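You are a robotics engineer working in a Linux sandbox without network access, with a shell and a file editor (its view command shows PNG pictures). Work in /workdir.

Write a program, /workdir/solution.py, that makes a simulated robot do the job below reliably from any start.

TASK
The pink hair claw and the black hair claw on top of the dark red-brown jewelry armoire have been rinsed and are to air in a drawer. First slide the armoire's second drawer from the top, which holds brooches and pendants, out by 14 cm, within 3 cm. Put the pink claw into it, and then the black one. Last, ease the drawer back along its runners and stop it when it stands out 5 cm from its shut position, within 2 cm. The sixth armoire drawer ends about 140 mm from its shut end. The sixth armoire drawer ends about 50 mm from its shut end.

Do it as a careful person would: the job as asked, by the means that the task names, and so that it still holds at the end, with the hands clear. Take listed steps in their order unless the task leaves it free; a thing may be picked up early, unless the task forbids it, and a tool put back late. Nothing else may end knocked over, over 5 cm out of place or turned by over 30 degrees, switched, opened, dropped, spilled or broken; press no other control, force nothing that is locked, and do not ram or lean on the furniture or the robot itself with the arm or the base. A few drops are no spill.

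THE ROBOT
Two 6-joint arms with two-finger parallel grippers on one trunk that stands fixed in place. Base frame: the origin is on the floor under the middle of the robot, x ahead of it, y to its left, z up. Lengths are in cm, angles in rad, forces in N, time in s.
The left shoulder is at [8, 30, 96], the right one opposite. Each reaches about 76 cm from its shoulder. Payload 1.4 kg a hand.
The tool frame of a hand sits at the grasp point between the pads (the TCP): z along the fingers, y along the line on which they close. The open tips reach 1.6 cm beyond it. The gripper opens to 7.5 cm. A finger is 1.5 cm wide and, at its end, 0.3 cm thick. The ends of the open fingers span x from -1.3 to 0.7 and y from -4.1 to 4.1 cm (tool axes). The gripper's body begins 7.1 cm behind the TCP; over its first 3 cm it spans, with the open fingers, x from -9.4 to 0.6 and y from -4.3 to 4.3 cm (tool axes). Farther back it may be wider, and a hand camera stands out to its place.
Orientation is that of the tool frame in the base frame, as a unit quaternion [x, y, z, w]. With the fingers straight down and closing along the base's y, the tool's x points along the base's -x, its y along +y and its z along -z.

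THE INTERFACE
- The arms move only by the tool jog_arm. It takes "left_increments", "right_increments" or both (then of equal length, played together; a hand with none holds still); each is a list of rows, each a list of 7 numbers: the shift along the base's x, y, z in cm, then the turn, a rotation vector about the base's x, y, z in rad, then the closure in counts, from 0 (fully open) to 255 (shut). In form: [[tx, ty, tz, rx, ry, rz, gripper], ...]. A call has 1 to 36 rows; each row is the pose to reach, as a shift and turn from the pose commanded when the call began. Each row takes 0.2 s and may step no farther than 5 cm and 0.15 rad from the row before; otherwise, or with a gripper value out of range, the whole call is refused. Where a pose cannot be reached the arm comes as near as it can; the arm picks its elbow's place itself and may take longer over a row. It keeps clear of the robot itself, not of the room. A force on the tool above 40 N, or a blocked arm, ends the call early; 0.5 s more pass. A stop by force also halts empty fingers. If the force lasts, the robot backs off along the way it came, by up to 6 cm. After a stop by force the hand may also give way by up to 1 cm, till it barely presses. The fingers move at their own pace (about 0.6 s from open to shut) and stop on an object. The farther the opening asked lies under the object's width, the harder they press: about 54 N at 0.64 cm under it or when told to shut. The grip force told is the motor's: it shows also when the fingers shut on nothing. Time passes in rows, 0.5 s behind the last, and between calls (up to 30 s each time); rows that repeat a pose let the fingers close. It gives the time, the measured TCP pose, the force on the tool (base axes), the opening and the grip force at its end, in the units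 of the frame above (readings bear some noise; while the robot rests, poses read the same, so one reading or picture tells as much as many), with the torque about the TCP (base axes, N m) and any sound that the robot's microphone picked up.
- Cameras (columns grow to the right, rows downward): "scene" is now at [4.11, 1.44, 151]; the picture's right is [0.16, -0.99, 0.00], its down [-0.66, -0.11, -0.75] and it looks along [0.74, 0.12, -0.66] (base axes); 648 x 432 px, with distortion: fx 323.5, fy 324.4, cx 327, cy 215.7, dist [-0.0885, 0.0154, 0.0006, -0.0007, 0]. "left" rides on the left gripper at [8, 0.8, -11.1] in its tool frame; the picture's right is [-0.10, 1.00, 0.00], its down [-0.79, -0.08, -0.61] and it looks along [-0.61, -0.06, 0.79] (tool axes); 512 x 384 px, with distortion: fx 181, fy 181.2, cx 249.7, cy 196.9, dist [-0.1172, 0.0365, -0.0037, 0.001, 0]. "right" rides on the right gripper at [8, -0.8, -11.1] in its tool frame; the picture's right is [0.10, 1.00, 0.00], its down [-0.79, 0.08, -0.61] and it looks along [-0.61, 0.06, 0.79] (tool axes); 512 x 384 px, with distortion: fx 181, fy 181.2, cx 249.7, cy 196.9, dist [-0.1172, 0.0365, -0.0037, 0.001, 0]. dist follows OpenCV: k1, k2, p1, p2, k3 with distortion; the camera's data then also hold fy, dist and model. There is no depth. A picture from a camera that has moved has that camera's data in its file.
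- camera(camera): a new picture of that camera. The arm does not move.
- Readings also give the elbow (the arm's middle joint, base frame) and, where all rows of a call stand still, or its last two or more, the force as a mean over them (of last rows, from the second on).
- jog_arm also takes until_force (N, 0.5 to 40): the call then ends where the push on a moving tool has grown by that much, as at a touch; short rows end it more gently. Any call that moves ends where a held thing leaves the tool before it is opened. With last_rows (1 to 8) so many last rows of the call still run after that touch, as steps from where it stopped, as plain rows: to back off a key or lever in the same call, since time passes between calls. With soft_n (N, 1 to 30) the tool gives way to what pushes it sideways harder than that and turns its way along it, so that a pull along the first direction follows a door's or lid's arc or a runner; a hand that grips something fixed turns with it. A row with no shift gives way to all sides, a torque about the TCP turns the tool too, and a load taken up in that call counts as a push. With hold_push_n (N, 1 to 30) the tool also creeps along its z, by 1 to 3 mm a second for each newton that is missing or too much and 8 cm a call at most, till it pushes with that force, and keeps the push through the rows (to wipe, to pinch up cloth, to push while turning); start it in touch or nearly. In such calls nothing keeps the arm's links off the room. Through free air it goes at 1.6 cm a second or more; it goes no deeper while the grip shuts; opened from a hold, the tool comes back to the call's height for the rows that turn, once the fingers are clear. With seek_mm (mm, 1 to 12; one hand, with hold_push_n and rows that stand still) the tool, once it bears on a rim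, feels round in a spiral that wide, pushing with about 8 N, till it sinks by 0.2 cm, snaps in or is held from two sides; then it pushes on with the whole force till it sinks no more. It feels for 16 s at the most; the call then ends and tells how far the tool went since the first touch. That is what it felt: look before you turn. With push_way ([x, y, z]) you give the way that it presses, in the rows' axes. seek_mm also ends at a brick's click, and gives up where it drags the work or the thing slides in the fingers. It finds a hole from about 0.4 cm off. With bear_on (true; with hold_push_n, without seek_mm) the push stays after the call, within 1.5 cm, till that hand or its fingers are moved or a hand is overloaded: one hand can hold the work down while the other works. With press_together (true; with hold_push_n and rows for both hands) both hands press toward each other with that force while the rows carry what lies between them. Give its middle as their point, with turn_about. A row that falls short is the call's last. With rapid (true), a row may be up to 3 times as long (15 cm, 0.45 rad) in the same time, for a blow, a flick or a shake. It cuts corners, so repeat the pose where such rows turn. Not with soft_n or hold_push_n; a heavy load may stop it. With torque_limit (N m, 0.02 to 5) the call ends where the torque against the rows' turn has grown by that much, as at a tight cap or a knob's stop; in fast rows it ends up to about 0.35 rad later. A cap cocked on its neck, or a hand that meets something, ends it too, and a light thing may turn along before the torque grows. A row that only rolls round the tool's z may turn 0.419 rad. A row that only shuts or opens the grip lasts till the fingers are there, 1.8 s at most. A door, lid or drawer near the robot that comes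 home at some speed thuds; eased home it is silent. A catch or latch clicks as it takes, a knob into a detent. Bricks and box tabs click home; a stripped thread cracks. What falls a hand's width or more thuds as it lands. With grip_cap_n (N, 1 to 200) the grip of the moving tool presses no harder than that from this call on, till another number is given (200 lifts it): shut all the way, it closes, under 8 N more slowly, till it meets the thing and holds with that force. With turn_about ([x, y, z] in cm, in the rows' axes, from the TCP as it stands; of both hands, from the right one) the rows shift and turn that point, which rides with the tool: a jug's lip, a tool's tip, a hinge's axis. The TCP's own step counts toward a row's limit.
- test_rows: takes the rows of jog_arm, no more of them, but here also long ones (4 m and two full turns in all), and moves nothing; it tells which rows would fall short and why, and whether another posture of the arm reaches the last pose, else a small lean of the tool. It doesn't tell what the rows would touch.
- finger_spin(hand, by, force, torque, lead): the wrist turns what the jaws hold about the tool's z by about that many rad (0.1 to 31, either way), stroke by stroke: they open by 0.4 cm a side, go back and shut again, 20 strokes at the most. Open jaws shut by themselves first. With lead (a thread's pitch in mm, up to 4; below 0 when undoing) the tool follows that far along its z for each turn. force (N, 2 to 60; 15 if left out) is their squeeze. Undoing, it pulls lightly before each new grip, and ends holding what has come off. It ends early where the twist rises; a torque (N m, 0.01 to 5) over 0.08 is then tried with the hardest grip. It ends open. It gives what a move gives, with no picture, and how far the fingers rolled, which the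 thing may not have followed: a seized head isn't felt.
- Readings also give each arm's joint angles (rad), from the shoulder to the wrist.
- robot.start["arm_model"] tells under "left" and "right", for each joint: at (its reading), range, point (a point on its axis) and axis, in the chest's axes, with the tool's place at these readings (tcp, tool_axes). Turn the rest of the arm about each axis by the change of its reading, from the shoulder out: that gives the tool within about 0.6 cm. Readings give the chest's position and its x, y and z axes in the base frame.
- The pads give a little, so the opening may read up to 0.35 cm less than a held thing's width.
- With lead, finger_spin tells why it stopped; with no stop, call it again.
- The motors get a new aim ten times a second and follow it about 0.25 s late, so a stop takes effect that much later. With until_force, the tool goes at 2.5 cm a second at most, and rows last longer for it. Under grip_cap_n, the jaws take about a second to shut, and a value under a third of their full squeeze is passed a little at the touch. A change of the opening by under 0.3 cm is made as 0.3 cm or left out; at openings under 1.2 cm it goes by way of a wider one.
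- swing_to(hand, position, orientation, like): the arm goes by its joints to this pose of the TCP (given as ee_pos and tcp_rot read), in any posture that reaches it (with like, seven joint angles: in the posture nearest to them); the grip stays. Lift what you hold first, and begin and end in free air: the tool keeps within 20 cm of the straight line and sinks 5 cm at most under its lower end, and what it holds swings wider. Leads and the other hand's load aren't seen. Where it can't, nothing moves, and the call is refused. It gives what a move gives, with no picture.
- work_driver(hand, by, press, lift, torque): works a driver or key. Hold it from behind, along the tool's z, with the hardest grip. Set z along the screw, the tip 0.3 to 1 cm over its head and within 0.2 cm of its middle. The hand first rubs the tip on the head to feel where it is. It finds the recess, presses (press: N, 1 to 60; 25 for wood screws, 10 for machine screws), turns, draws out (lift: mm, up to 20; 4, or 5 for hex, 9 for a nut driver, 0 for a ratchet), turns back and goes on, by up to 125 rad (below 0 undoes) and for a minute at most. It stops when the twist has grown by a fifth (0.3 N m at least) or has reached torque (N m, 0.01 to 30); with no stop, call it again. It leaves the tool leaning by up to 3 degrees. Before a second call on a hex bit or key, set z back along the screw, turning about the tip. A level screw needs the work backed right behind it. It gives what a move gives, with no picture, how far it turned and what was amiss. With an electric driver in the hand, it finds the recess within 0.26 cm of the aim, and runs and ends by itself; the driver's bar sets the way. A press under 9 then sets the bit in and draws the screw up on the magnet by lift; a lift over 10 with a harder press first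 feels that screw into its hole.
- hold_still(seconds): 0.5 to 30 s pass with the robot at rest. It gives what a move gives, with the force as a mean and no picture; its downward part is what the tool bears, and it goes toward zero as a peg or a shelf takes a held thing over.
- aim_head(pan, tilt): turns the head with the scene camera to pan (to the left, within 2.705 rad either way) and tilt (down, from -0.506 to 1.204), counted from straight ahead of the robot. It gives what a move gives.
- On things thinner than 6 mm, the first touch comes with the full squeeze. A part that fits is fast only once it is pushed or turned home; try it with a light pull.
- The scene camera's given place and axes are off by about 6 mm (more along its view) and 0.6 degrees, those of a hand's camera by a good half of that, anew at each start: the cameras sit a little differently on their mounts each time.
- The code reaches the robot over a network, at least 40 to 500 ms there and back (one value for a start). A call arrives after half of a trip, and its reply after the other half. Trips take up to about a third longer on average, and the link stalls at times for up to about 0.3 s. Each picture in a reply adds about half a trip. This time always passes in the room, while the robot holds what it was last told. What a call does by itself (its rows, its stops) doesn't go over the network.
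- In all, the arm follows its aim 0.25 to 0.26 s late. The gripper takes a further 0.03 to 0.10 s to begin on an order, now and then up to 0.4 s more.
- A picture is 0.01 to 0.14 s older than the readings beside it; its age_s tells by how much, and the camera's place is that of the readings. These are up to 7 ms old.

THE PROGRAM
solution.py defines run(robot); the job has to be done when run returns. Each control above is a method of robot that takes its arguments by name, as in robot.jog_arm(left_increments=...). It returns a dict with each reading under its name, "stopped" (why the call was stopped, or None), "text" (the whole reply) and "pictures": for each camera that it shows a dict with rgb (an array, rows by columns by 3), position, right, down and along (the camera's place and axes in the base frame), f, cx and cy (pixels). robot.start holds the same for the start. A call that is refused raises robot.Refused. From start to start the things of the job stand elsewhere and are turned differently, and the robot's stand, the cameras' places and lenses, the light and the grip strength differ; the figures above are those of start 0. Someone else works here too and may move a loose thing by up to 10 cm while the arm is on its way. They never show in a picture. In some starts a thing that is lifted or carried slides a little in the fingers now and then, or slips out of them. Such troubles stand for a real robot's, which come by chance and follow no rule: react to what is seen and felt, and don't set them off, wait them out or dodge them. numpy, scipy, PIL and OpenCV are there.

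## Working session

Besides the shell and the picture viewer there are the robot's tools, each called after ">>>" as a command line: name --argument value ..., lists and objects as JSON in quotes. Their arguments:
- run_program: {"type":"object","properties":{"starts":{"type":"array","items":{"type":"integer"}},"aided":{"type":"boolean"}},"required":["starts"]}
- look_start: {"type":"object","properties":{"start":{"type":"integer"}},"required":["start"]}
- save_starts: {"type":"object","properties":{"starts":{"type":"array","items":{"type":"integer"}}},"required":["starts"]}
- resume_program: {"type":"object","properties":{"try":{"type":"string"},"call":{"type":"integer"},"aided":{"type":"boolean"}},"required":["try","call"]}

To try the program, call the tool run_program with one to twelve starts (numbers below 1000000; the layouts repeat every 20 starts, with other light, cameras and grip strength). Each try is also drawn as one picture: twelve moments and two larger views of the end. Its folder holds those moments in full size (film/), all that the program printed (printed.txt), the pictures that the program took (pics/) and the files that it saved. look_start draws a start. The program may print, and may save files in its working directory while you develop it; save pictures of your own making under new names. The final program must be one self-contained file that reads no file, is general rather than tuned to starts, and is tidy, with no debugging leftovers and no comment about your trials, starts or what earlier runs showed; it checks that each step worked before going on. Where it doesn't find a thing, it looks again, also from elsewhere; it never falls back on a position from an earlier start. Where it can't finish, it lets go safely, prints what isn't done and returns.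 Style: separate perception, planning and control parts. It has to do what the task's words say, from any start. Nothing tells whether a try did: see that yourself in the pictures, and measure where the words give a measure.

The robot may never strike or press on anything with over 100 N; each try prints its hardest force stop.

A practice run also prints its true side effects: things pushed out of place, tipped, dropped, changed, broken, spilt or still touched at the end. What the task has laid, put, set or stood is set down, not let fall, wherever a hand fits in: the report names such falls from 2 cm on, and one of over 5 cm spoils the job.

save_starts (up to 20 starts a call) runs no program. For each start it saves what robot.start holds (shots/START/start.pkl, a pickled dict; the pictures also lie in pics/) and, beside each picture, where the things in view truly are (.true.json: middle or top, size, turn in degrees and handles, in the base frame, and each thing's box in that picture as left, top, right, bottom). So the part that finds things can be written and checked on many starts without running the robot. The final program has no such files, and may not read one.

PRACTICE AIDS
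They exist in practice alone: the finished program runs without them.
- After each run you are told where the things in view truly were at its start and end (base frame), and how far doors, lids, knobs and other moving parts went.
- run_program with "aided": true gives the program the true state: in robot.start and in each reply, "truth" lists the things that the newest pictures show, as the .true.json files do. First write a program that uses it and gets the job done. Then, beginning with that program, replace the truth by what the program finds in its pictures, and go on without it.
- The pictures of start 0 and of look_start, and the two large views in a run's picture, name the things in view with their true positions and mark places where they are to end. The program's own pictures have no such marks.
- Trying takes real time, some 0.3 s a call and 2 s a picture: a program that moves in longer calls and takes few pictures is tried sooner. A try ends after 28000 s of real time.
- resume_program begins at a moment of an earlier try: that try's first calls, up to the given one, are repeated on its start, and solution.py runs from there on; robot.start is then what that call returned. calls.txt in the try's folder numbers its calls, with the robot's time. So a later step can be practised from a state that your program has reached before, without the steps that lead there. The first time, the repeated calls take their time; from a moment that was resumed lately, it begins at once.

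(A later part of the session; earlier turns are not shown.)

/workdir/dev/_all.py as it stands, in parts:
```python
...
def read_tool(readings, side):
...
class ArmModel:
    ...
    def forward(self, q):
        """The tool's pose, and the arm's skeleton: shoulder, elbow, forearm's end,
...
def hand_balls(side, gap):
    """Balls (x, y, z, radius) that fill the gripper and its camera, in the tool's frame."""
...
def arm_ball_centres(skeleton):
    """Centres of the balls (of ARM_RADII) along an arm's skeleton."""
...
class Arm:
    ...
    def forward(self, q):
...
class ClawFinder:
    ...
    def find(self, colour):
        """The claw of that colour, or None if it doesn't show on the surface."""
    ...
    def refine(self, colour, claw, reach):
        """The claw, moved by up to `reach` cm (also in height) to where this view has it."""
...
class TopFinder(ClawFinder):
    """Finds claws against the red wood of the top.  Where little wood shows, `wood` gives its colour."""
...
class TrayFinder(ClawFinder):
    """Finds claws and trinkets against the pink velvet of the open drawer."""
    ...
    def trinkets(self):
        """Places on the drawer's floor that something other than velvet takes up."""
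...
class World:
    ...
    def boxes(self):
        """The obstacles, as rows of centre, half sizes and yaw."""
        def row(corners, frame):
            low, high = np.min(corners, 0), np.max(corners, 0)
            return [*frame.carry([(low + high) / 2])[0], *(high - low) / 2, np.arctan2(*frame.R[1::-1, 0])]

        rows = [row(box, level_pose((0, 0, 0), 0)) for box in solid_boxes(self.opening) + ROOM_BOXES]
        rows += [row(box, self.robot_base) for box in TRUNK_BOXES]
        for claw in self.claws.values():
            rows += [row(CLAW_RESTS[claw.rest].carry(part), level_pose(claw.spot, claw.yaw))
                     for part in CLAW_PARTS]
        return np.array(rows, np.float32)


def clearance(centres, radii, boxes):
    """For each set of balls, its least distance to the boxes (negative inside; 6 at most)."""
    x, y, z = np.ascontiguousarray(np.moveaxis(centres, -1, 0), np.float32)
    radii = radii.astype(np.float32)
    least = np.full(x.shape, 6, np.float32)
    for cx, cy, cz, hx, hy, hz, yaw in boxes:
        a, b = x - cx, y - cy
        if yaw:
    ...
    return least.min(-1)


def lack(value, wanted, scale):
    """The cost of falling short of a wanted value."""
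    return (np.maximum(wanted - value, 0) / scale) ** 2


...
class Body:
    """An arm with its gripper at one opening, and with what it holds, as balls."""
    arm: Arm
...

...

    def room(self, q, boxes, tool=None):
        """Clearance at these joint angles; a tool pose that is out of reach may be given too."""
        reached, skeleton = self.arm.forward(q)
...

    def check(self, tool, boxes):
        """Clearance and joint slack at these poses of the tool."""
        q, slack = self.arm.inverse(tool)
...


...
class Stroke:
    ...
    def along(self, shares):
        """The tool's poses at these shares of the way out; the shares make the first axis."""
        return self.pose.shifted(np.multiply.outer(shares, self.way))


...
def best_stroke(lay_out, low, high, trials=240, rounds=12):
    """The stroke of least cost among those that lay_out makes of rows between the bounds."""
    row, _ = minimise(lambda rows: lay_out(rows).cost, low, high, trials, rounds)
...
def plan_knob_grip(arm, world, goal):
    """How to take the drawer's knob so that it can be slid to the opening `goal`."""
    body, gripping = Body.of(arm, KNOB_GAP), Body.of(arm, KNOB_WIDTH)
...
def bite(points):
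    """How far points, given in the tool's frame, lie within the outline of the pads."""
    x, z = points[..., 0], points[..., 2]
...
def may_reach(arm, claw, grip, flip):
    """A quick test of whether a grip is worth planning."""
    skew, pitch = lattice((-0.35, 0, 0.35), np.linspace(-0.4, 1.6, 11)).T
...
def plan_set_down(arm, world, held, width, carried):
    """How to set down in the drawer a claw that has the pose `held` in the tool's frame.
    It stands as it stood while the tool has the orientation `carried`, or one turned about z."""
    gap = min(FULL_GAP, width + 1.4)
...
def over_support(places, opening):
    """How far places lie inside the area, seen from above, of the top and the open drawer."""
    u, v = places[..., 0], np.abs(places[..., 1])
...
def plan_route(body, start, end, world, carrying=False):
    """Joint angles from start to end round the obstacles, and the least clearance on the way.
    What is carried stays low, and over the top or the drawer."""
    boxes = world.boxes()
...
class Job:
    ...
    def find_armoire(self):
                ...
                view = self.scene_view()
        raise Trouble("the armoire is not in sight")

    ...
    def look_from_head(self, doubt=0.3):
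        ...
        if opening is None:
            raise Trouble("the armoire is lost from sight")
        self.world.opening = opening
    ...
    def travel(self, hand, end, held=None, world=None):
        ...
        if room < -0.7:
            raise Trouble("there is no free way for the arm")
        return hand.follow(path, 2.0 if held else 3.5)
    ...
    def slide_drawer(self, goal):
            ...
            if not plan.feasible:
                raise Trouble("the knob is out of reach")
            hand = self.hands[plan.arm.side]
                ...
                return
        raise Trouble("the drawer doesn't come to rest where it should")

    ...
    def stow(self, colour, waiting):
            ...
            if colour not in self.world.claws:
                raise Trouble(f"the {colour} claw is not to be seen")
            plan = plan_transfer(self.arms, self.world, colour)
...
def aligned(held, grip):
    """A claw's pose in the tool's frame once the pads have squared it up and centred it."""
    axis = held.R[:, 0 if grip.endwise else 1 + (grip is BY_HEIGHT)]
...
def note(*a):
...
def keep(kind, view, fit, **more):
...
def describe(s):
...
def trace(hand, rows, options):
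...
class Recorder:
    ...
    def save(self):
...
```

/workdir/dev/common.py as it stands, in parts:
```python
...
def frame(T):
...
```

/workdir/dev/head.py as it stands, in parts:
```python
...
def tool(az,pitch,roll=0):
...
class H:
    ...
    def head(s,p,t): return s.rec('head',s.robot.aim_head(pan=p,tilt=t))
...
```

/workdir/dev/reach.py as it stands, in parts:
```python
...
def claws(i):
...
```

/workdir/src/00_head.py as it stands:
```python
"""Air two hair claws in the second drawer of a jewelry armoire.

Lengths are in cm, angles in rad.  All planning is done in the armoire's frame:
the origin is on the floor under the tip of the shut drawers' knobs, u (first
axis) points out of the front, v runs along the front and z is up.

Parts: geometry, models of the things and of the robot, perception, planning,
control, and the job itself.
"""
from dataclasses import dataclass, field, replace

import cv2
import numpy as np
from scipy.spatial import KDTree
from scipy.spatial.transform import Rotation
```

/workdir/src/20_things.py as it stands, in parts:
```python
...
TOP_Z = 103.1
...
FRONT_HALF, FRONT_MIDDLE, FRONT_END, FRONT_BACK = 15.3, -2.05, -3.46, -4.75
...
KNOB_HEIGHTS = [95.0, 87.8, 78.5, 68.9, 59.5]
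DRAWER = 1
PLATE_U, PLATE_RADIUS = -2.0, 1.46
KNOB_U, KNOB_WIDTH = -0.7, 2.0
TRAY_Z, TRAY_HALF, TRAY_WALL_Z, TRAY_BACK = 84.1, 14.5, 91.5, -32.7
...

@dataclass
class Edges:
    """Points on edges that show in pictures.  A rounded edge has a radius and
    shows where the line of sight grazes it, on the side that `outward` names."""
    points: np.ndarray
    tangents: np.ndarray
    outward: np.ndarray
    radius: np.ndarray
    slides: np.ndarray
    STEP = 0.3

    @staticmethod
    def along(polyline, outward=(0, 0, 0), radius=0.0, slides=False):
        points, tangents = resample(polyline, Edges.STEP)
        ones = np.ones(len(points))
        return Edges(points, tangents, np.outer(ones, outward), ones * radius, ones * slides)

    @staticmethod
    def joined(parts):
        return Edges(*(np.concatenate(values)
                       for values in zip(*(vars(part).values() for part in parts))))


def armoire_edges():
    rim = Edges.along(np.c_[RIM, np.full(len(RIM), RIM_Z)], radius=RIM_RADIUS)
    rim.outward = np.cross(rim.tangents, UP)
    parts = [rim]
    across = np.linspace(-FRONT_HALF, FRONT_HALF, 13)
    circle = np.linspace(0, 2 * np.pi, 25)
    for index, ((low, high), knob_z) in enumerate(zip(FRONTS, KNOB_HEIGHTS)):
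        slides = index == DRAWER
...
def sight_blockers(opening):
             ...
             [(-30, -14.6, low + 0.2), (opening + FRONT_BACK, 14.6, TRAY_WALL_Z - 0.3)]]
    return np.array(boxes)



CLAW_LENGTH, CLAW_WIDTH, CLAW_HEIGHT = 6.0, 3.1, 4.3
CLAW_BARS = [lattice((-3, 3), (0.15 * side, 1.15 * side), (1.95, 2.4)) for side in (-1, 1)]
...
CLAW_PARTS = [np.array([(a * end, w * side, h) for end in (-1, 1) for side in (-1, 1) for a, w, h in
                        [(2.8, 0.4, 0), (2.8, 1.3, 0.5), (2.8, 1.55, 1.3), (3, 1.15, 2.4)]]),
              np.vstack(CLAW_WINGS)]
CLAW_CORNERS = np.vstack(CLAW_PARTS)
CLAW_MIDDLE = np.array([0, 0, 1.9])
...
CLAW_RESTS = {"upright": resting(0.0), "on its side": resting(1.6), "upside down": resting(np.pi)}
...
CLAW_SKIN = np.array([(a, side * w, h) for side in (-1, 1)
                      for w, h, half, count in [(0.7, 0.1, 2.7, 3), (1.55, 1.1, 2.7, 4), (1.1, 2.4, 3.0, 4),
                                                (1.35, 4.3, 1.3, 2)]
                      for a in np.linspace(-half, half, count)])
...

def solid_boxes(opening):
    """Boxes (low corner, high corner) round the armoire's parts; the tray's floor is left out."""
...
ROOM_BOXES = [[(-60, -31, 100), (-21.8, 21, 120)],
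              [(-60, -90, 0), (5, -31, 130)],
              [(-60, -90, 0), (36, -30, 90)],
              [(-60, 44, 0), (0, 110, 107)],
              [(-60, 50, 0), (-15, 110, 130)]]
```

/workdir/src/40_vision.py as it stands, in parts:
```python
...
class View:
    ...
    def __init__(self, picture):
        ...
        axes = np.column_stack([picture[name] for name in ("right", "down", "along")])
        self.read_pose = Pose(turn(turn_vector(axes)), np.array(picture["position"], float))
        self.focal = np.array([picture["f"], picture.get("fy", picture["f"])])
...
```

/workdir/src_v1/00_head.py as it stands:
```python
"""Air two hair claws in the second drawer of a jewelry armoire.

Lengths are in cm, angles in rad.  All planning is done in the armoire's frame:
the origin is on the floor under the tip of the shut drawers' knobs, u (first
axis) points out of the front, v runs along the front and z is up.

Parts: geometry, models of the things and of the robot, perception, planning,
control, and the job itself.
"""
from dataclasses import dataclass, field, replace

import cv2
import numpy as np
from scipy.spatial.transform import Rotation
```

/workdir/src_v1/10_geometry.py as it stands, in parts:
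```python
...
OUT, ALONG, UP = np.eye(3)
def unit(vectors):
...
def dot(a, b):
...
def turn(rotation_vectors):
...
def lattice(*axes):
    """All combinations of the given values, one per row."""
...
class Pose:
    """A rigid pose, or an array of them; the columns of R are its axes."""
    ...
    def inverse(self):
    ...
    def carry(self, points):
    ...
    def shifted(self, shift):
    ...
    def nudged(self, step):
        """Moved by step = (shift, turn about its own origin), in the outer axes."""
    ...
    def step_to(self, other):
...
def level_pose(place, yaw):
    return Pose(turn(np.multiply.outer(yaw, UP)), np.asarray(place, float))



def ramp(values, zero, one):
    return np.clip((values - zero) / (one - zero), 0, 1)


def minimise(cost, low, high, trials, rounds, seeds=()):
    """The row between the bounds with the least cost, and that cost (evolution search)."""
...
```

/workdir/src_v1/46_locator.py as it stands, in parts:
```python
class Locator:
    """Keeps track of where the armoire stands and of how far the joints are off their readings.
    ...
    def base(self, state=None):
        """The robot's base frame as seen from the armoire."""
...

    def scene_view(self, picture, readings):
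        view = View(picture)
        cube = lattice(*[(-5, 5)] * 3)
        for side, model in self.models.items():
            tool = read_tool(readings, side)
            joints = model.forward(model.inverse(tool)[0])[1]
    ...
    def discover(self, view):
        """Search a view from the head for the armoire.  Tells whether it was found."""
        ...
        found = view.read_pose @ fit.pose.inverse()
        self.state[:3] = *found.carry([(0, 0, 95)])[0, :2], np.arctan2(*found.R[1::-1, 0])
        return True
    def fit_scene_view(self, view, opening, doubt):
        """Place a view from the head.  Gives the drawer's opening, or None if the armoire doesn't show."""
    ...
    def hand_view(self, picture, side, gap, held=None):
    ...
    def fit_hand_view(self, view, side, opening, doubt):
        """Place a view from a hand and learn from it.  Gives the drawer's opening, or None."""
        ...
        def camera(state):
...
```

View /workdir/view/a.png

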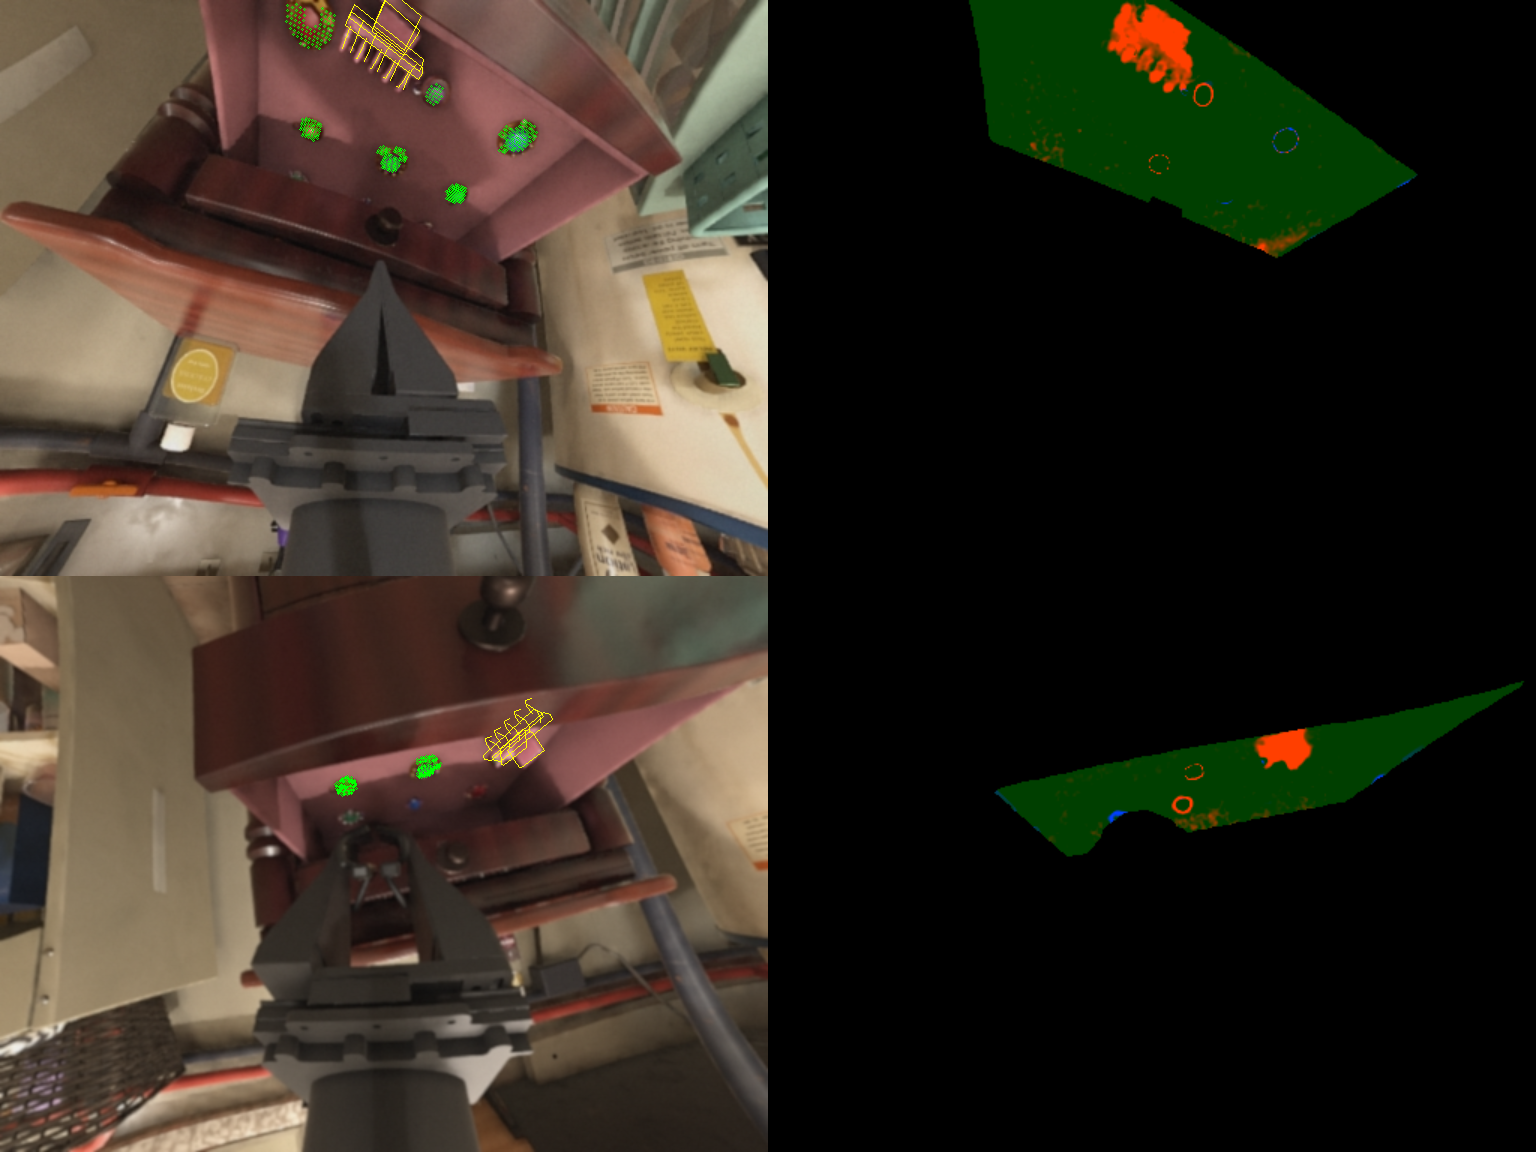

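```bash
cd /workdir && cat > src/50_planning.py <<'E'


# ------------------------------------------------------------------ planning

@dataclass
class World:
    """What is known of the things' places, in the armoire's frame.  The trinkets are points
    on the drawer's floor, given as they lie when it is shut."""
    opening: float = 0.0
    claws: dict = field(default_factory=dict)
    trinkets: KDTree = field(default_factory=lambda: KDTree(np.zeros((0, 3))))
    robot_base: Pose = None

    def without(self, colour):
        return replace(self, claws={name: claw for name, claw in self.claws.items() if name != colour})

    def boxes(self):
        """The obstacles, as rows of centre, half sizes and yaw."""
        def row(corners, frame):
            low, high = np.min(corners, 0), np.max(corners, 0)
            return [*frame.carry([(low + high) / 2])[0], *(high - low) / 2, heading_of(frame.R[:, 0])]

        rows = [row(box, level_pose((0, 0, 0), 0)) for box in solid_boxes(self.opening) + ROOM_BOXES]
        rows += [row(box, self.robot_base) for box in TRUNK_BOXES]
        for claw in self.claws.values():
            rows += [row(CLAW_RESTS[claw.rest].carry(part), level_pose(claw.spot, claw.yaw))
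                     for part in CLAW_PARTS]
        return np.array(rows, np.float32)

    def trinket_room(self, points):
        """For each set of points, its least distance to the trinkets (3 at most)."""
        distances, _ = self.trinkets.query(points - self.opening * OUT, distance_upper_bound=3)
        return np.minimum(distances.min(-1), 3)

    def support(self, places):
        """How far places lie inside the area, seen from above, of the top and the open drawer."""
        u, v = places[..., 0], np.abs(places[..., 1])
        over_top = np.minimum(-2.5 - u, 21.0 - v)
        return np.maximum(over_top, np.minimum(self.opening + FRONT_BACK - u, TRAY_HALF - v))


def clearance(centres, radii, boxes):
    """For each set of balls, its least distance to the boxes (negative inside; 6 at most)."""
    x, y, z = np.ascontiguousarray(np.moveaxis(centres, -1, 0), np.float32)
    radii = radii.astype(np.float32)
    least = np.full(x.shape, 6, np.float32)
    for cx, cy, cz, hx, hy, hz, yaw in boxes:
        a, b = x - cx, y - cy
        if yaw:
            a, b = a * np.cos(yaw) + b * np.sin(yaw), b * np.cos(yaw) - a * np.sin(yaw)
        a, b, c = np.abs(a) - hx, np.abs(b) - hy, np.abs(z - cz) - hz
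        outside = np.sqrt(np.maximum(a, 0) ** 2 + np.maximum(b, 0) ** 2 + np.maximum(c, 0) ** 2)
        np.minimum(least, outside + np.minimum(np.maximum(np.maximum(a, b), c), 0) - radii, out=least)
    return least.min(-1)


def lack(value, wanted, scale):
    """The cost of falling short of a wanted value."""
    return (np.maximum(wanted - value, 0) / scale) ** 2


def strain(room, slack, wanted_room):
    """The cost of passing close to things or to the limits of the joints."""
    return lack(room, wanted_room, 0.45) + lack(room, 0.2, 0.08) + lack(slack, 0.12, 0.05) + lack(slack, 0.03, 0.008)


@dataclass
class Body:
    """An arm with its gripper at one opening, and with what it holds, as balls."""
    arm: Arm
    balls: np.ndarray

    @staticmethod
    def of(arm, gap, held=None):
        balls = hand_balls(arm.side, gap)
        if held:
            balls = np.vstack([balls, np.c_[held.carry(CLAW_SKIN), np.zeros(len(CLAW_SKIN))]])
        return Body(arm, balls)

    def room(self, q, boxes, tool=None):
        """Clearance at these joint angles; a tool pose that is out of reach may be given too."""
        reached, skeleton = self.arm.forward(q)
        centres = np.concatenate([(tool or reached).carry(self.balls[:, :3]), arm_ball_centres(skeleton)], -2)
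        return clearance(centres, np.r_[self.balls[:, 3], ARM_RADII], boxes)

    def check(self, tool, boxes):
        """Clearance and joint slack at these poses of the tool."""
        q, slack = self.arm.inverse(tool)
        return self.room(q, boxes, tool), slack


@dataclass
class Stroke:
    """A straight move of the tool to a pose, from `way` away of it, with the fingers `gap` apart."""
    arm: Arm
    pose: Pose
    way: np.ndarray
    gap: float
    cost: float = 0.0
    room: float = 0.0
    slack: float = 0.0

    @property
    def feasible(self):
        return self.room > 0.1 and self.slack > 0.02

    def along(self, shares):
        """The tool's poses at these shares of the way out; the shares make the first axis."""
        return self.pose.shifted(np.multiply.outer(shares, self.way))


def best_stroke(lay_out, low, high, trials=240, rounds=12):
    """The stroke of least cost among those that lay_out makes of rows between the bounds."""
    row, _ = minimise(lambda rows: lay_out(rows).cost, low, high, trials, rounds)
    many = lay_out(row[None])
    return Stroke(many.arm, many.pose[0], many.way[0], many.gap,
                  float(many.cost[0]), float(many.room[0]), float(many.slack[0]))


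def way_back(R, slant):
    """A direction back from the fingertips that keeps to the plane of the pads."""
    return R[..., 0] * np.sin(slant)[..., None] - R[..., 2] * np.cos(slant)[..., None]


FINGERS_DOWN = np.diag([-1.0, 1.0, -1.0])
FINGERS_TO_FRONT = np.array([[0.0, 0, -1], [0, -1, 0], [-1, 0, 0]])
KNOB_GAP = 4.4
LIFT = 3.0
RELEASE_HEIGHT = 0.45


def leaning_tool(heading, pitch, roll=0.0):
    """Orientations with the fingers pitched from straight down toward a heading."""
    level = turn(np.multiply.outer(heading, UP))
    return level @ turn(np.multiply.outer(roll, OUT)) @ turn(np.multiply.outer(-pitch, ALONG)) @ FINGERS_DOWN


def plan_knob_grip(arm, world, goal):
    """How to take the drawer's knob so that it can be slid to the opening `goal`."""
    body, gripping = Body.of(arm, KNOB_GAP), Body.of(arm, KNOB_WIDTH)
    knob = np.array([KNOB_U + world.opening, 0, KNOB_HEIGHTS[DRAWER]])
    slide = (goal - world.opening) * OUT
    before, after = world.boxes(), replace(world, opening=goal).boxes()
    tips = gripping.balls[gripping.balls[:, 2] > 0, :3]

    def lay_out(rows):
        roll, skew, pitch = rows.T
        R = turn(np.outer(roll, OUT)) @ turn(np.outer(skew, UP)) @ turn(np.outer(pitch, ALONG)) @ FINGERS_TO_FRONT
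        lead = -((tips - [-0.5, 0, 0]) @ np.swapaxes(R, 1, 2))[..., 0].min(-1) + 0.15
        depth = (lead - (KNOB_U - PLATE_U) + 0.25) / -R[:, 0, 2]
        pose = Pose(R, knob + 0.5 * R[..., 0] - depth[:, None] * R[..., 2])
        stroke = Stroke(arm, pose, -7 * R[..., 2], KNOB_GAP)
        ends = stroke.along([0, 1])
        room, slack = np.minimum(body.check(ends, before), body.check(ends.shifted(slide), after)).min(1)
        cost = (strain(room, slack, 1.5) + lack(slack, 0.3, 0.3) + (skew / 0.15) ** 2 + (pitch / 0.6) ** 2
                + lack(1.7 - depth, 1.0, 0.15) + 0.3 * np.sin(roll) ** 2)
        return replace(stroke, cost=cost, room=room, slack=slack)

    return best_stroke(lay_out, (-np.pi, -0.4, -1.0), (np.pi, 0.4, 1.0))


def plan_look(arm, mount, world, corners, eye):
    """A pose from which the hand's camera, near the place `eye`, has the corners in the part of its
    picture that the gripper leaves free."""
    body, boxes = Body.of(arm, FULL_GAP), world.boxes()
    ahead = heading_of(eye - arm.base.p)

    def lay_out(rows):
        R = leaning_tool(ahead + rows[:, 3], rows[:, 4], rows[:, 5])
        pose = Pose(R, eye + rows[:, :3] - R @ mount.p)
        seen = (pose @ mount).inverse().carry(corners)
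        right, down = np.arctan2(seen[..., 0], seen[..., 2]), np.arctan2(seen[..., 1], seen[..., 2])
        framing = lack(-np.abs(right), -0.85, 0.1) + lack(down, -0.75, 0.05) + lack(-down, 0.1, 0.15)
        room, slack = body.check(pose, boxes)
        cost = strain(room, slack, 3.5) + framing.sum(1) + np.sum((rows[:, :3] / (2.0, 6.0, 5.0)) ** 2, 1)
        return Stroke(arm, pose, 0 * pose.p, FULL_GAP, cost, room, slack)

    return best_stroke(lay_out, (-8, -12, -6, -1.3, -0.6, -0.5), (8, 12, 10, 1.3, 1.2, 0.5), 150, 14)


def plan_tray_look(arm, mount, world):
    front = world.opening + FRONT_BACK
    floor = lattice((-3, front), (-TRAY_HALF, TRAY_HALF), [TRAY_Z + 1])
    return plan_look(arm, mount, world, floor, np.array([front, 0, 108.0]))


def plan_top_look(arm, mount, world):
    return plan_look(arm, mount, world, lattice((-22, -3), (-20, 20), [TOP_Z]), np.array([10.0, 0, 126.0]))


def bite(points):
    """How far points, given in the tool's frame, lie within the outline of the pads."""
    x, z = points[..., 0], points[..., 2]
    return np.minimum(np.minimum(0.35 - x, 1.7 - z), 0.8 * (x + 1.2) + 0.6 * (1.6 - z))


def plan_claw_grip(arm, world, colour, grip):
    """How to take a claw by a grip."""
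    claw, boxes = world.claws[colour], world.without(colour).boxes()
    contacts = claw.pose.carry(grip.contacts)
    corners = claw.pose.carry(CLAW_CORNERS[CLAW_CORNERS[:, 2] > grip.floor])
    middle = claw.pose.carry([CLAW_MIDDLE])
    heading = claw.yaw + grip.heading
    gap, reach, rise = (min(FULL_GAP, grip.width + 2.4), 9.0, 7.0) if claw.in_tray else (FULL_GAP, 6.5, 2.5)
    balls = hand_balls(arm.side, gap)
    fingers, body = balls[balls[:, 2] > -3], Body(arm, balls[balls[:, 2] <= -3])
    tips = fingers[fingers[:, 2] > 1, :3]

    def lay_out(rows):
        skew, roll, pitch, ahead, height, slant = rows.T
        R = leaning_tool(heading + skew, pitch, roll)
        pad = contacts.mean(0) + ahead[:, None] * turn(np.outer(heading + skew, UP))[..., 0] + np.outer(height, UP)
        pad += R[..., 1] * dot(contacts.mean(0) - pad, R[..., 1])[:, None]
        pose = Pose(R, pad + 0.6 * R[..., 0])
        stroke = Stroke(arm, pose, reach * way_back(R, slant), gap)
        path = pose.shifted(np.stack([0 * stroke.way, 0.5 * stroke.way, stroke.way, 0 * stroke.way + LIFT * UP]))
        room, slack = body.check(path, boxes)
        room = np.minimum(room, clearance(path.carry(fingers[:, :3]), fingers[:, 3], boxes[1:])).min(0)
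        slack = (slack + [[0], [0], [0], [0.04]]).min(0)
        skim = (pose.carry(fingers[:, :3])[..., 2] - fingers[:, 3]).min(-1) - claw.spot[2]
        skim -= grip.floor - (grip.floor > 0) * np.abs(R[:, 2, 1]) * (gap - grip.width) / 2
        local = pose.inverse()
        lever = np.linalg.norm((local.carry(contacts) - local.carry(middle))[..., ::2], axis=-1)
        depth = (bite(local.carry(contacts)) - 0.1 * (lever - lever.min(-1, keepdims=True))).max(-1)
        play = gap / 2 - np.abs(local.carry(corners)[..., 1]).max(-1)
        cost = (strain(room, slack, 1.3) + lack(skim, 0.65, 0.15) + lack(depth, 0.9, 0.25) + lack(depth, 0.3, 0.05)
                + lack(play, 1.3, 0.45) + (skew / 0.2) ** 2 + (roll / 0.15) ** 2 + (ahead / 2.0) ** 2
                + (slant / 0.7) ** 2 + (pitch / 1.0) ** 4 + lack(stroke.way[:, 2], rise, 2.0)
                + lack(world.trinket_room(pose.carry(tips)), 1.0, 0.4) + grip.cost)
        return replace(stroke, cost=cost, room=np.min([room, skim, depth, play], 0), slack=slack)

    return best_stroke(lay_out, (-0.6, -0.45, -0.6, -3.0, -1.0, -1.0), (0.6, 0.45, 1.65, 3.0, 2.0, 0.6))


def may_reach(arm, claw, grip):
    """A quick test of whether a grip is worth planning."""
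    skew, pitch = lattice((-0.35, 0, 0.35), np.linspace(-0.4, 1.6, 11)).T
    R = leaning_tool(claw.yaw + grip.heading + skew, pitch)
    return arm.inverse(Pose(R, claw.pose.carry(grip.contacts).mean(0) - R[..., 2]))[1].max() > -0.05


def plan_set_down(arm, world, held, width, carried):
    """How to set down in the drawer a claw that has the pose `held` in the tool's frame.
    It stands as it stood while the tool has the orientation `carried`, or one turned about z."""
    gap = min(FULL_GAP, width + 1.4)
    body, boxes = Body.of(arm, gap, held), world.boxes()
    middle = held.carry([CLAW_MIDDLE])[0]
    low_parts = np.vstack([held.carry(CLAW_SKIN), body.balls[body.balls[:, 2] > 1, :3]])
    heading = heading_of(-arm.base.p) - heading_of(carried[:, 1]) + np.pi / 2

    def lay_out(rows):
        yaw, lean_u, lean_v, u, v, slant = rows.T
        R = turn(np.c_[lean_u, lean_v, 0 * u]) @ turn(np.outer(heading + yaw, UP)) @ carried
        lowest = (low_parts @ R[:, 2].T).min(0)
        pose = Pose(R, np.c_[u, v, TRAY_Z + RELEASE_HEIGHT - lowest] - R @ middle * [1, 1, 0])
        way = way_back(R, slant)
        way *= 9.0 / np.maximum(way[:, 2:], 0.6)
        stroke = Stroke(arm, pose, way, gap)
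        room, slack = np.min(body.check(stroke.along([0, 0.25, 0.5, 0.75, 1]), boxes), 1)
        centre = pose.p + R @ middle
        cost = (strain(room, slack, 1.6) + (lean_u ** 2 + lean_v ** 2) / 0.3 ** 2 + (slant / 1.5) ** 2
                + lack(TRAY_Z + 2.6, centre[:, 2], 0.35) + lack(way[:, 2], 9, 1.0)
                + lack(world.trinket_room(pose.carry(low_parts)), 1.5, 0.5)
                + lack(world.support(centre + way), 3.5, 1.2))
        return replace(stroke, cost=cost, room=room, slack=slack)

    reach = (world.opening + FRONT_BACK - 1.5, TRAY_HALF - 2.5)
    return best_stroke(lay_out, (-np.pi, -1, -1, -4, -reach[1], -1.0), (np.pi, 1, 1, *reach, 0.6), 300, 16)


def plan_taking(arms, world, colour):
    """The best grip on a claw and the stroke to it, or None.  A claw on the top has to fit
    into the drawer in that grip."""
    claw = world.claws[colour]
    options = [(grip, plan_claw_grip(arm, world, colour, grip))
               for arm in arms for grip in GRIPS[claw.rest] if may_reach(arm, claw, grip)]
    best, least = None, np.inf
    for grip, take in sorted(options, key=lambda option: option[1].cost):
        if take.feasible and take.cost + 1.5 < least:
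            held = take.pose.inverse() @ claw.pose
            put = take if claw.in_tray else plan_set_down(take.arm, world.without(colour), held, grip.width, take.pose.R)
            if put.feasible and take.cost + put.cost < least:
                best, least = (grip, take), take.cost + put.cost
                note("  option", grip.heading, grip.width, describe(take), describe(put))  # dev
    return best


def plan_route(body, start, end, world, carrying=False):
    """Joint angles from start to end round the obstacles, and the least clearance on the way.
    What is carried stays low, and over the top or the drawer."""
    boxes = world.boxes()
    ends = body.room(np.array([start, end]), boxes)

    def paths(rows, count):
        share = np.linspace(0, 1, count)[:, None]
        bulges = np.pad(rows.reshape(-1, 2, 4), ((0, 0), (0, 0), (0, 2)))
        return start + share * (end - start) + np.sin(np.pi * share * (1, 2)) @ bulges

    def cost(rows):
        q = paths(rows, 18)
        places = body.arm.forward(q)[0].p
        gone = np.linalg.norm(places - places[:, :1], axis=-1), np.linalg.norm(places - places[:, -1:], axis=-1)
        wanted = np.minimum(np.minimum(ends[0] + 0.3 * gone[0], ends[1] + 0.3 * gone[1]), 2.2 if carrying else 3.5)
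        slack = body.arm.model.slack(q)
        total = lack(body.room(q, boxes), wanted, 0.3) + lack(slack, np.minimum(slack[:, [0, -1]].min(), 0.1), 0.02)
        if carrying:
            total += lack(world.support(places), 3.0, 2.0) + lack(TOP_Z + 5, places[..., 2], 3.0)
        return total.mean(1) + 3 * dot(rows, rows)

    best = np.zeros(8)
    if cost(best[None])[0] > 0.05:
        reach = np.array([0.5, 0.9, 0.9, 0.9, 0.25, 0.4, 0.4, 0.4])
        near = np.random.default_rng(0).normal(0, 0.2, (100, 8)) * reach
        best, _ = minimise(cost, -reach, reach, 80, 14, [best, near])
    q = paths(best[None], 60)[0]
    return q, float(np.min(body.room(q, boxes) - min(ends.min(), 0)))
E
python3 - <<'E'
def sub(f,a,b,n=1):
    s=open(f).read(); assert a in s,(f,a); open(f,'w').write(s.replace(a,b) if n==0 else s.replace(a,b,n))
s=open('src/20_things.py').read()
i=s.index('@dataclass\nclass Grip'); j=s.index('def solid_boxes')
s=s[:i]+'''@dataclass
class Grip:
    """A way to hold a claw: the claw's axis that the fingers close along, the width between the pads,
    the places (in the claw's frame) that they press between, the height that the fingers stay over,
    a cost, and which of its two sides the hand comes from."""
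    axis: int
    width: float
    contacts: np.ndarray
    floor: float = 0.0
    cost: float = 0.0
    flipped: bool = False

    @property
    def heading(self):
        """The hand's heading, counted from the claw's."""
        return (self.axis == 0) * np.pi / 2 + self.flipped * np.pi


BY_ENDS = Grip(0, CLAW_LENGTH, lattice([0], (-0.6, 0, 0.6), [2.1]))
BY_TEETH = Grip(1, CLAW_WIDTH, lattice(np.linspace(-2.2, 2.2, 9), [0], [1.45]))
BY_WING_ENDS = Grip(0, 2.6, lattice([0], (-0.9, 0, 0.9), [3.8]), floor=2.4, cost=3.0)
BY_WINGS = Grip(1, 2.7, lattice((-0.6, 0, 0.6), [0], [3.9]), floor=2.4, cost=8.0)
BY_HEIGHT = Grip(2, CLAW_HEIGHT, lattice((-0.8, 0, 0.8), (-0.5, 0, 0.5), [2.1]), cost=2.0)
GRIPS = {rest: [replace(grip, flipped=flipped) for grip in grips for flipped in (False, True)]
         for rest, grips in {"upright": [BY_ENDS, BY_TEETH, BY_WING_ENDS, BY_WINGS],
                             "on its side": [BY_ENDS, BY_HEIGHT],
                             "upside down": [BY_ENDS, BY_TEETH]}.items()}


'''+s[j:]
s=s.replace('    return np.array(boxes)\n\n\n\n','    return np.array(boxes)\n\n\n')
open('src/20_things.py','w').write(s)
sub('src/10_geometry.py','''np.asarray(place, float))


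''','''np.asarray(place, float))


def heading_of(direction):
    return float(np.arctan2(direction[1], direction[0]))

''')
sub('src/46_locator.py','np.arctan2(*found.R[1::-1, 0])','heading_of(found.R[:, 0])')
E
cat > src/60_control.py <<'E'


# ------------------------------------------------------------------- control

class Trouble(Exception):
    """A step can't be done."""


class Hand:
    """Moves one arm; poses are those of the true tool in the armoire's frame."""
    MOST_ROWS = 36

    def __init__(self, robot, side, locator):
        self.robot, self.side, self.locator = robot, side, locator
        self.readings = robot.start
        self.closure = 0

    @property
    def arm(self):
        return self.locator.arm(self.side)

    @property
    def joints(self):
        return self.arm.model.inverse(read_tool(self.readings, self.side))[0]

    @property
    def pose(self):
        return self.arm.forward(self.joints)[0]

    @property
    def gap(self):
        return self.readings[self.side + "_finger_gap"]

    @property
    def holds(self):
        return self.closure == 255 and self.gap > 0.5 and self.readings[self.side + "_finger_force"] > 3

    def miss(self, goal):
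        return float(np.linalg.norm(goal.p - self.pose.p))

    def _jog(self, steps, **options):
        """Play rows of steps from the commanded pose.  Tells whether all of them were played."""
        rows = [[*map(float, step), self.closure] for step in steps]
        self.readings = self.robot.jog_arm(**{self.side + "_increments": rows}, **options)
        trace(self, rows, options)  # dev
        return not self.readings["stopped"] and "out of reach" not in self.readings["text"]

    def follow(self, path, speed, **options):
        """Go along a path of joint angles at `speed` cm a row, starting and stopping gently."""
        model = self.arm.model
        poses = model.forward(path)[0]
        legs = poses[:-1].step_to(poses[1:])
        effort = np.max([np.linalg.norm(legs[:, :3], axis=1) / speed,
                         np.linalg.norm(legs[:, 3:], axis=1) / min(0.11, 0.045 * speed)], 0)
        marks = np.r_[0, np.cumsum(effort + 1e-9)]
        count = int(marks[-1]) + 3
        pace = np.minimum(np.minimum(np.arange(count) + 1, count - np.arange(count)), 3.0)
        at = np.cumsum(pace) * marks[-1] / pace.sum()
        aims = model.forward(np.column_stack([np.interp(at, marks, angles) for angles in path.T]))[0]
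        origin = poses[0]
        for first in range(0, count, self.MOST_ROWS):
            batch = aims[first:first + self.MOST_ROWS]
            if not self._jog(origin.step_to(batch), **options):
                return False
            origin = batch[-1]
        return True

    def go_straight(self, goal, speed, **options):
        here = self.pose
        line = here.nudged(np.outer(np.linspace(0, 1, 12), here.step_to(goal)))
        return self.follow(self.arm.inverse(line)[0], speed, **options)

    def go_by(self, shift, speed, **options):
        return self.go_straight(self.pose.shifted(shift), speed, **options)

    def settle(self, goal, within):
        """Make up for what the soft joints have left the tool short of a goal."""
        for _ in range(3):
            miss = self.pose.step_to(goal)
            if np.linalg.norm(miss * [1, 1, 1, 6, 6, 6]) < within:
                break
            if not self.go_straight(self.pose.nudged(0.8 * miss), 1.0):
                return False
        return True

    def feel_to(self, goal, within):
        """Go straight to a goal, and stop at a touch.  Tells whether it got there untouched."""
        return self.go_straight(goal, 0.6, until_force=12) and self.settle(goal, within)

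    def open_to(self, gap):
        self.closure = round(255 * (1 - gap / FULL_GAP))
        self._jog(np.zeros((2, 6)))

    def shut(self, force):
        self.closure = 255
        self._jog(np.zeros((6, 6)), grip_cap_n=force)
E
cat > src/70_job.py <<'E'


# ------------------------------------------------------------------- the job

WORKING_OPENING, AIRING_OPENING = 15.4, 5.0
COLOURS = ("pink", "black")
CLAW_SQUEEZE, KNOB_SQUEEZE = 20, 200
ATTEMPTS = 8


class Job:
    def __init__(self, robot):
        self.robot = robot
        self.locator = Locator(robot.start)
        self.hands = {side: Hand(robot, side, self.locator) for side in SIDES}
        self.world = World()
        self.wood = None
        self.stowed = []

    @property
    def arms(self):
        return [hand.arm for hand in self.hands.values()]

    # Looking

    def scene_view(self, picture=None):
        picture = picture or self.robot.camera(camera="scene")["pictures"]["scene"]
        tools = {side: read_tool(hand.readings, side) for side, hand in self.hands.items()}
        return self.locator.scene_view(picture, tools)

    def face_armoire(self, aside=0.0):
        sight = self.locator.base().inverse().carry([(-3, 0, 97)])[0] - self.robot.start["pictures"]["scene"]["position"]
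        self.robot.aim_head(pan=heading_of(sight) + aside, tilt=float(np.arcsin(-unit(sight)[2])))

    def find_armoire(self):
        found = self.locator.discover(self.scene_view(self.robot.start["pictures"]["scene"]))
        for pan in (0.0, 0.5, -0.5, 1.0, -1.0):
            if not found:
                self.robot.aim_head(pan=pan, tilt=0.75)
                found = self.locator.discover(self.scene_view())
        if not found:
            raise Trouble("the armoire is not in sight")
        self.world.robot_base = self.locator.base()
        self.face_armoire()

    def look_from_head(self, doubt=0.3):
        """Park the arms, and measure the drawer's opening in a view from the head."""
        self.park()
        for aside in (0.2, -0.2, 0.0):
            view = self.scene_view()
            opening = self.locator.fit_scene_view(view, self.world.opening, doubt)
            if opening is not None:
                self.world.opening = opening
                return view
            self.face_armoire(aside)
        raise Trouble("the armoire is lost from sight")

    def look_from_hand(self, hand, doubt=None, held=None):
        """Correct the hand's place by its camera; given a doubt, measure the drawer's opening too."""
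        picture = self.robot.camera(camera=hand.side)["pictures"][hand.side]
        view = self.locator.hand_view(picture, hand.side, hand.gap, held)
        opening = self.locator.fit_hand_view(view, hand.side, self.world.opening, doubt or 0.2)
        if doubt and opening is not None:
            self.world.opening = opening
        return view

    def look_around(self, hand, plan_pose):
        """Bring a hand's camera to the viewpoint that plan_pose gives.  Gives the view, or None."""
        plan = plan_pose(hand.arm, self.locator.mounts[hand.side], self.world)
        note("look", describe(plan))  # dev
        if not plan.feasible:
            return None
        self.travel_to(hand, plan.pose)
        return self.look_from_hand(hand)

    def survey_top(self, view):
        finder = TopFinder(view, self.wood)
        self.wood = finder.wood
        for colour in COLOURS:
            claw = None if colour in self.stowed else finder.find(colour)
            if claw:
                self.world.claws[colour] = claw

    def survey_tray(self, hand, colours):
        view = self.look_around(hand, plan_tray_look)
        if view:
            finder = TrayFinder(view, self.world.opening)
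            keep("tray", view, None, opening=self.world.opening)  # dev
            for colour in colours:
                claw = finder.find(colour)
                if claw:
                    self.world.claws[colour] = claw
            if not colours:
                self.world.trinkets = KDTree(finder.trinkets() - self.world.opening * OUT)

    def search(self, colour):
        """Look for a claw on the top and in the drawer, from the head and then from each hand."""
        self.world = self.world.without(colour)
        self.survey_top(self.look_from_head())
        for hand in self.hands.values():
            if colour not in self.world.claws:
                self.survey_tray(hand, [*self.stowed, colour])
            if colour not in self.world.claws and (view := self.look_around(hand, plan_top_look)):
                self.survey_top(view)
            self.park()
        if colour not in self.world.claws:
            raise Trouble(f"the {colour} claw is not to be seen")

    # Moving

    def travel(self, hand, end, held=None):
        path, room = plan_route(Body.of(hand.arm, hand.gap, held), hand.joints, end, self.world, held is not None)
        note("route", hand.side, "room", room)  # dev
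        if room < -0.7:
            raise Trouble("there is no free way for the arm")
        return hand.follow(path, 1.4 if held else 3.5)

    def travel_to(self, hand, goal, held=None):
        for other in self.hands.values():
            if other is not hand:
                self.park([other])
        return self.travel(hand, hand.arm.inverse(goal)[0], held)

    def park(self, hands=None):
        for hand in hands or self.hands.values():
            if np.abs(hand.joints - PARKED).max() > 0.15:
                self.travel(hand, PARKED)

    # The drawer

    def slide_drawer(self, goal):
        for _ in range(4):
            plan = min((plan_knob_grip(arm, self.world, goal) for arm in self.arms), key=lambda plan: plan.cost)
            note("knob", describe(plan))  # dev
            if not plan.feasible:
                raise Trouble("the knob is out of reach")
            hand = self.hands[plan.arm.side]
            self.slide_by_knob(hand, plan, goal)
            if not self.stowed and self.world.opening > goal - 3:
                self.survey_tray(hand, [])
            self.look_from_head(doubt=1.0)
            if abs(self.world.opening - goal) < 0.9:
                return
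        raise Trouble("the drawer doesn't come to rest where it should")

    def slide_by_knob(self, hand, plan, goal):
        planned_at = self.world.opening
        hand.open_to(plan.gap)
        self.travel_to(hand, plan.along(1.5))
        self.look_from_hand(hand, doubt=0.3)
        hand.go_straight(plan.along(0.6), 1.5)
        self.look_from_hand(hand, doubt=0.3)
        grip = plan.pose.shifted((self.world.opening - planned_at) * OUT)
        hand.go_straight(grip.shifted(plan.way * 0.4), 1.0)
        hand.settle(grip.shifted(plan.way * 0.4), 0.3)
        hand.feel_to(grip, 0.3)
        hand.shut(KNOB_SQUEEZE)
        self.draw(hand, goal)
        hand.open_to(plan.gap)
        hand.go_by(plan.way, 1.0)

    def draw(self, hand, goal):
        """Slide the drawer while the hand holds its knob, and then take the strain off the arm."""
        stretch = 0.0
        for _ in range(4):
            rest = goal - self.world.opening
            if abs(rest) < 0.3 or abs(hand.gap - KNOB_WIDTH) > 0.5:
                break
            before = hand.pose.p[0]
            smooth = hand.go_by(rest * OUT, 0.8)
            gone = hand.pose.p[0] - before
            stretch = stretch + rest - gone if smooth else 0.0
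            self.world.opening += gone
            if abs(rest) > 3:
                self.look_from_hand(hand, doubt=0.5)
        hand.go_by(-0.8 * np.clip(stretch, -3, 3) * OUT, 0.8)

    # The claws

    def stow(self, colour):
        """Set a claw down in the drawer.  One that has fallen into it is taken up and set down anew."""
        for _ in range(ATTEMPTS):
            self.search(colour)
            fallen = self.world.claws[colour].in_tray
            plan = plan_taking(self.arms, self.world, colour)
            if not plan:
                break
            grip, take = plan
            hand = self.hands[take.arm.side]
            if not (take := self.take(hand, colour, grip, take)):
                continue
            if self.put_back(hand, colour, take) if fallen else self.put(hand, colour, grip, take):
                self.survey_tray(hand, [*self.stowed, colour])
                if colour in self.world.claws:
                    self.stowed.append(colour)
                    return
        self.search(colour)
        if not self.world.claws[colour].in_tray:
            raise Trouble(f"the {colour} claw can't be picked up")
        print(f"The {colour} claw lies in the drawer, but it may have fallen there.")
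        self.stowed.append(colour)

    def spot_claw(self, hand, colour, reach):
        """Correct a claw's place by the hand's camera.  Gives the claw as it was seen."""
        view, claw = self.look_from_hand(hand), self.world.claws[colour]
        finder = TrayFinder(view, self.world.opening) if claw.in_tray else TopFinder(view, self.wood)
        seen = finder.refine(colour, claw, reach)
        note("refined", seen.spot - claw.spot, np.degrees(seen.yaw - claw.yaw), seen.match, seen.shown)  # dev
        keep("claw", view, None, claw=seen, colour=colour)  # dev
        return seen if seen.shown > 0.4 else claw

    def take(self, hand, colour, grip, take):
        """Grip a claw.  Gives the stroke that led there, or None if the claw isn't held."""
        hand.open_to(take.gap)
        self.travel_to(hand, take.along(1.0).shifted(2 * UP))
        claw, seen = self.world.claws[colour], self.spot_claw(hand, colour, 3.0)
        if seen.match < 0.35 or np.linalg.norm(seen.spot - claw.spot) > 1.8 or abs(seen.yaw - claw.yaw) > 0.45:
            return None
        self.world.claws[colour] = claw = replace(seen, spot=np.r_[seen.spot[:2], claw.spot[2]])
        take = plan_claw_grip(hand.arm, self.world, colour, grip)
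        note("take", describe(take))  # dev
        if not take.feasible:
            return None
        tool_on_claw = claw.pose.inverse() @ take.pose
        self.travel_to(hand, take.along(1.0))
        for share in (0.45, 0.0):
            seen = self.spot_claw(hand, colour, 1.0)
            take.pose = seen.pose @ tool_on_claw
            if not hand.feel_to(take.along(share), 0.3) and hand.miss(take.pose) > 1.0:
                break
        else:
            self.world.claws[colour] = seen
            hand.shut(CLAW_SQUEEZE)
            if hand.holds:
                return take
        self.release(hand, take)
        return None

    def release(self, hand, stroke):
        hand.open_to(stroke.gap)
        left = max(0.0, dot(stroke.along(1.0).p - hand.pose.p, unit(stroke.way)))
        hand.go_by(left * unit(stroke.way), 1.0)

    def put_back(self, hand, colour, take):
        """Lift the held claw off the drawer's floor and set it down there.  Tells whether that worked."""
        self.world = self.world.without(colour)
        floor = hand.pose
        if hand.go_by(0.6 * LIFT * UP, 0.6):
            hand.feel_to(floor.shifted(0.2 * UP), 0.3)
        kept = hand.holds
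        self.release(hand, take)
        return kept

    def put(self, hand, colour, grip, take):
        """Carry the held claw into the drawer and set it down.  Tells whether that worked."""
        held = squared_up(hand.pose.inverse() @ self.world.claws[colour].pose, grip)
        self.world = self.world.without(colour)
        put = plan_set_down(hand.arm, self.world, held, grip.width, hand.pose.R)
        note("put", describe(put))  # dev
        if put.feasible:
            hand.go_by(LIFT * UP, 0.8)
        if not (put.feasible and hand.holds):
            self.release(hand, take)
            return False
        for share in (1.0, 0.5, 0.0):
            if share == 1.0:
                self.travel_to(hand, put.along(share), held)
            elif hand.holds:
                self.look_from_hand(hand, held=held)
                hand.feel_to(put.along(share), 0.35)
        kept = hand.holds
        if kept or hand.pose.p[2] < put.along(0.9).p[2]:
            self.release(hand, put)
        else:
            hand.open_to(put.gap)
        return kept

    # The whole

    def let_go(self):
        """Lower what the hands hold until it rests, let go of it and draw the arms back."""
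        for hand in self.hands.values():
            if hand.holds:
                floor = TOP_Z if hand.pose.p[0] < FRONT_MIDDLE else TRAY_Z
                hand.go_by(min(0.0, floor + 2.2 - hand.pose.p[2]) * UP, 0.6, until_force=8)
                hand.open_to(min(FULL_GAP, hand.gap + 1.5))
                hand.go_by(-6 * hand.pose.R[:, 2], 1.0, until_force=15)
        if self.world.robot_base:
            self.park()

    def open_drawer(self):
        self.find_armoire()
        self.survey_top(self.look_from_head())
        self.slide_drawer(WORKING_OPENING)

    def steps(self):
        return [("slide the drawer out", self.open_drawer),
                *((f"put the {colour} claw into the drawer", partial(self.stow, colour)) for colour in COLOURS),
                ("ease the drawer back", partial(self.slide_drawer, AIRING_OPENING))]


def squared_up(held, grip):
    """A claw's pose in the tool's frame once the pads have squared it up and centred it."""
    axis = held.R[:, grip.axis]
    R = turn(np.cross(axis, ALONG) * np.sign(axis[1])) @ held.R
    middle = held.carry(grip.contacts).mean(0) * [1, 0, 1]
    return Pose(R, middle - R @ grip.contacts.mean(0))


def run(robot):
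    robot = Recorder(robot)  # dev
    job = Job(robot)
    steps = job.steps()
    try:
        while steps:
            steps[0][1]()
            steps.pop(0)
    except (Trouble, robot.Refused) as trouble:
        print(f"Stopped, as {trouble}. Not done: {'; '.join(name for name, _ in steps)}.")
        with suppress(Trouble, robot.Refused):
            job.let_go()
    finally:  # dev
        robot.save()  # dev
E
python3 - <<'E'
def sub(f,a,b,n=1):
    s=open(f).read(); assert a in s,(f,a); open(f,'w').write(s.replace(a,b) if n==0 else s.replace(a,b,n))
sub('src/00_head.py','from dataclasses import dataclass, field, replace\n','from contextlib import suppress\nfrom dataclasses import dataclass, field, replace\nfrom functools import partial\n')
sub('src/46_locator.py','''    def scene_view(self, picture, readings):
        view''','''    def scene_view(self, picture, tools):
        """A view from the head, with the arms (at these poses of the tools) marked as hiding things."""
        view''')
sub('src/46_locator.py','tool = read_tool(readings, side)','tool = tools[side]')
E
cat dev/fake.py; grep -n "scene_view" dev/*.py | grep -v _all
```

```text
from cl import *
# offline dry run: perfect kinematic robot, no pictures; checks plans and routes
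import p1
for i in eval(sys.argv[1]):
    arms,W=p1.setup(i); s=load(i); out=[]; t=time.time()
    for a in arms:
        q=a.model.inverse(read_tool(s,a.side))[0]; b=Body.of(a,7.5); out.append((a.side[0],round(float(b.room(q[None],W.boxes())[0]),1),round(plan_route(b,q,PARKED,W)[1],1),round(float(b.room(PARKED[None],W.boxes())[0]),1)))
    k=min([plan_knob_grip(a,W,15.4) for a in arms],key=lambda x:x.cost); b=Body.of(k.arm,k.gap)
    out.append(('knob',describe(k)[:28],round(plan_route(b,PARKED,k.arm.inverse(k.along(1.5))[0],W)[1],1),round(float(k.arm.inverse(k.along(1.5))[1]),2)))
    W.opening=15.4; out.append(round(plan_route(b,k.arm.inverse(k.along(1.).shifted(15.4*OUT))[0],PARKED,W)[1],1)); W.trinkets=p1.discs(15.4)
    for col in COLOURS:
        T=plan_transfer(arms,W,col); a=T.take.arm; held=T.take.pose.inverse()@W.claws[col].pose
        r1=plan_route(Body.of(a,7.5),PARKED,a.inverse(T.take.outset.shifted(2*UP))[0],W)[1]; W=W.without(col)
        q,r2=plan_route(Body.of(a,3,held),a.inverse(T.take.pose.shifted(LIFT*UP))[0],a.inverse(T.put.outset)[0],W,True); P=a.forward(q)[0].p
        C=T.put.pose@held; W.claws[col]=Claw(np.r_[C.carry([CLAW_MIDDLE])[0,:2],TRAY_Z],np.arctan2(C.R[1,0],C.R[0,0]))
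        r3=plan_route(Body.of(a,T.put.gap),a.inverse(T.put.outset)[0],PARKED,W)[1]
        out.append((col[0],round(T.cost),round(r1,1),round(r2,1),round(r3,1),'zmax',round(P[:,2].max()),'sup',round(over_support(P,15.4).min(),1)))
    print(i,*out,round(time.time()-t))
dev/t6.py:7:        pic=pickle.load(open('/workdir/view/fits.pkl','rb'))[k][0]; v.hidden=loc.scene_view(pic,r).hidden
dev/t9.py:4:    loc=Locator(L['start']); loc.discover(loc.scene_view(L['start']['pictures']['scene'],L['start']))
```

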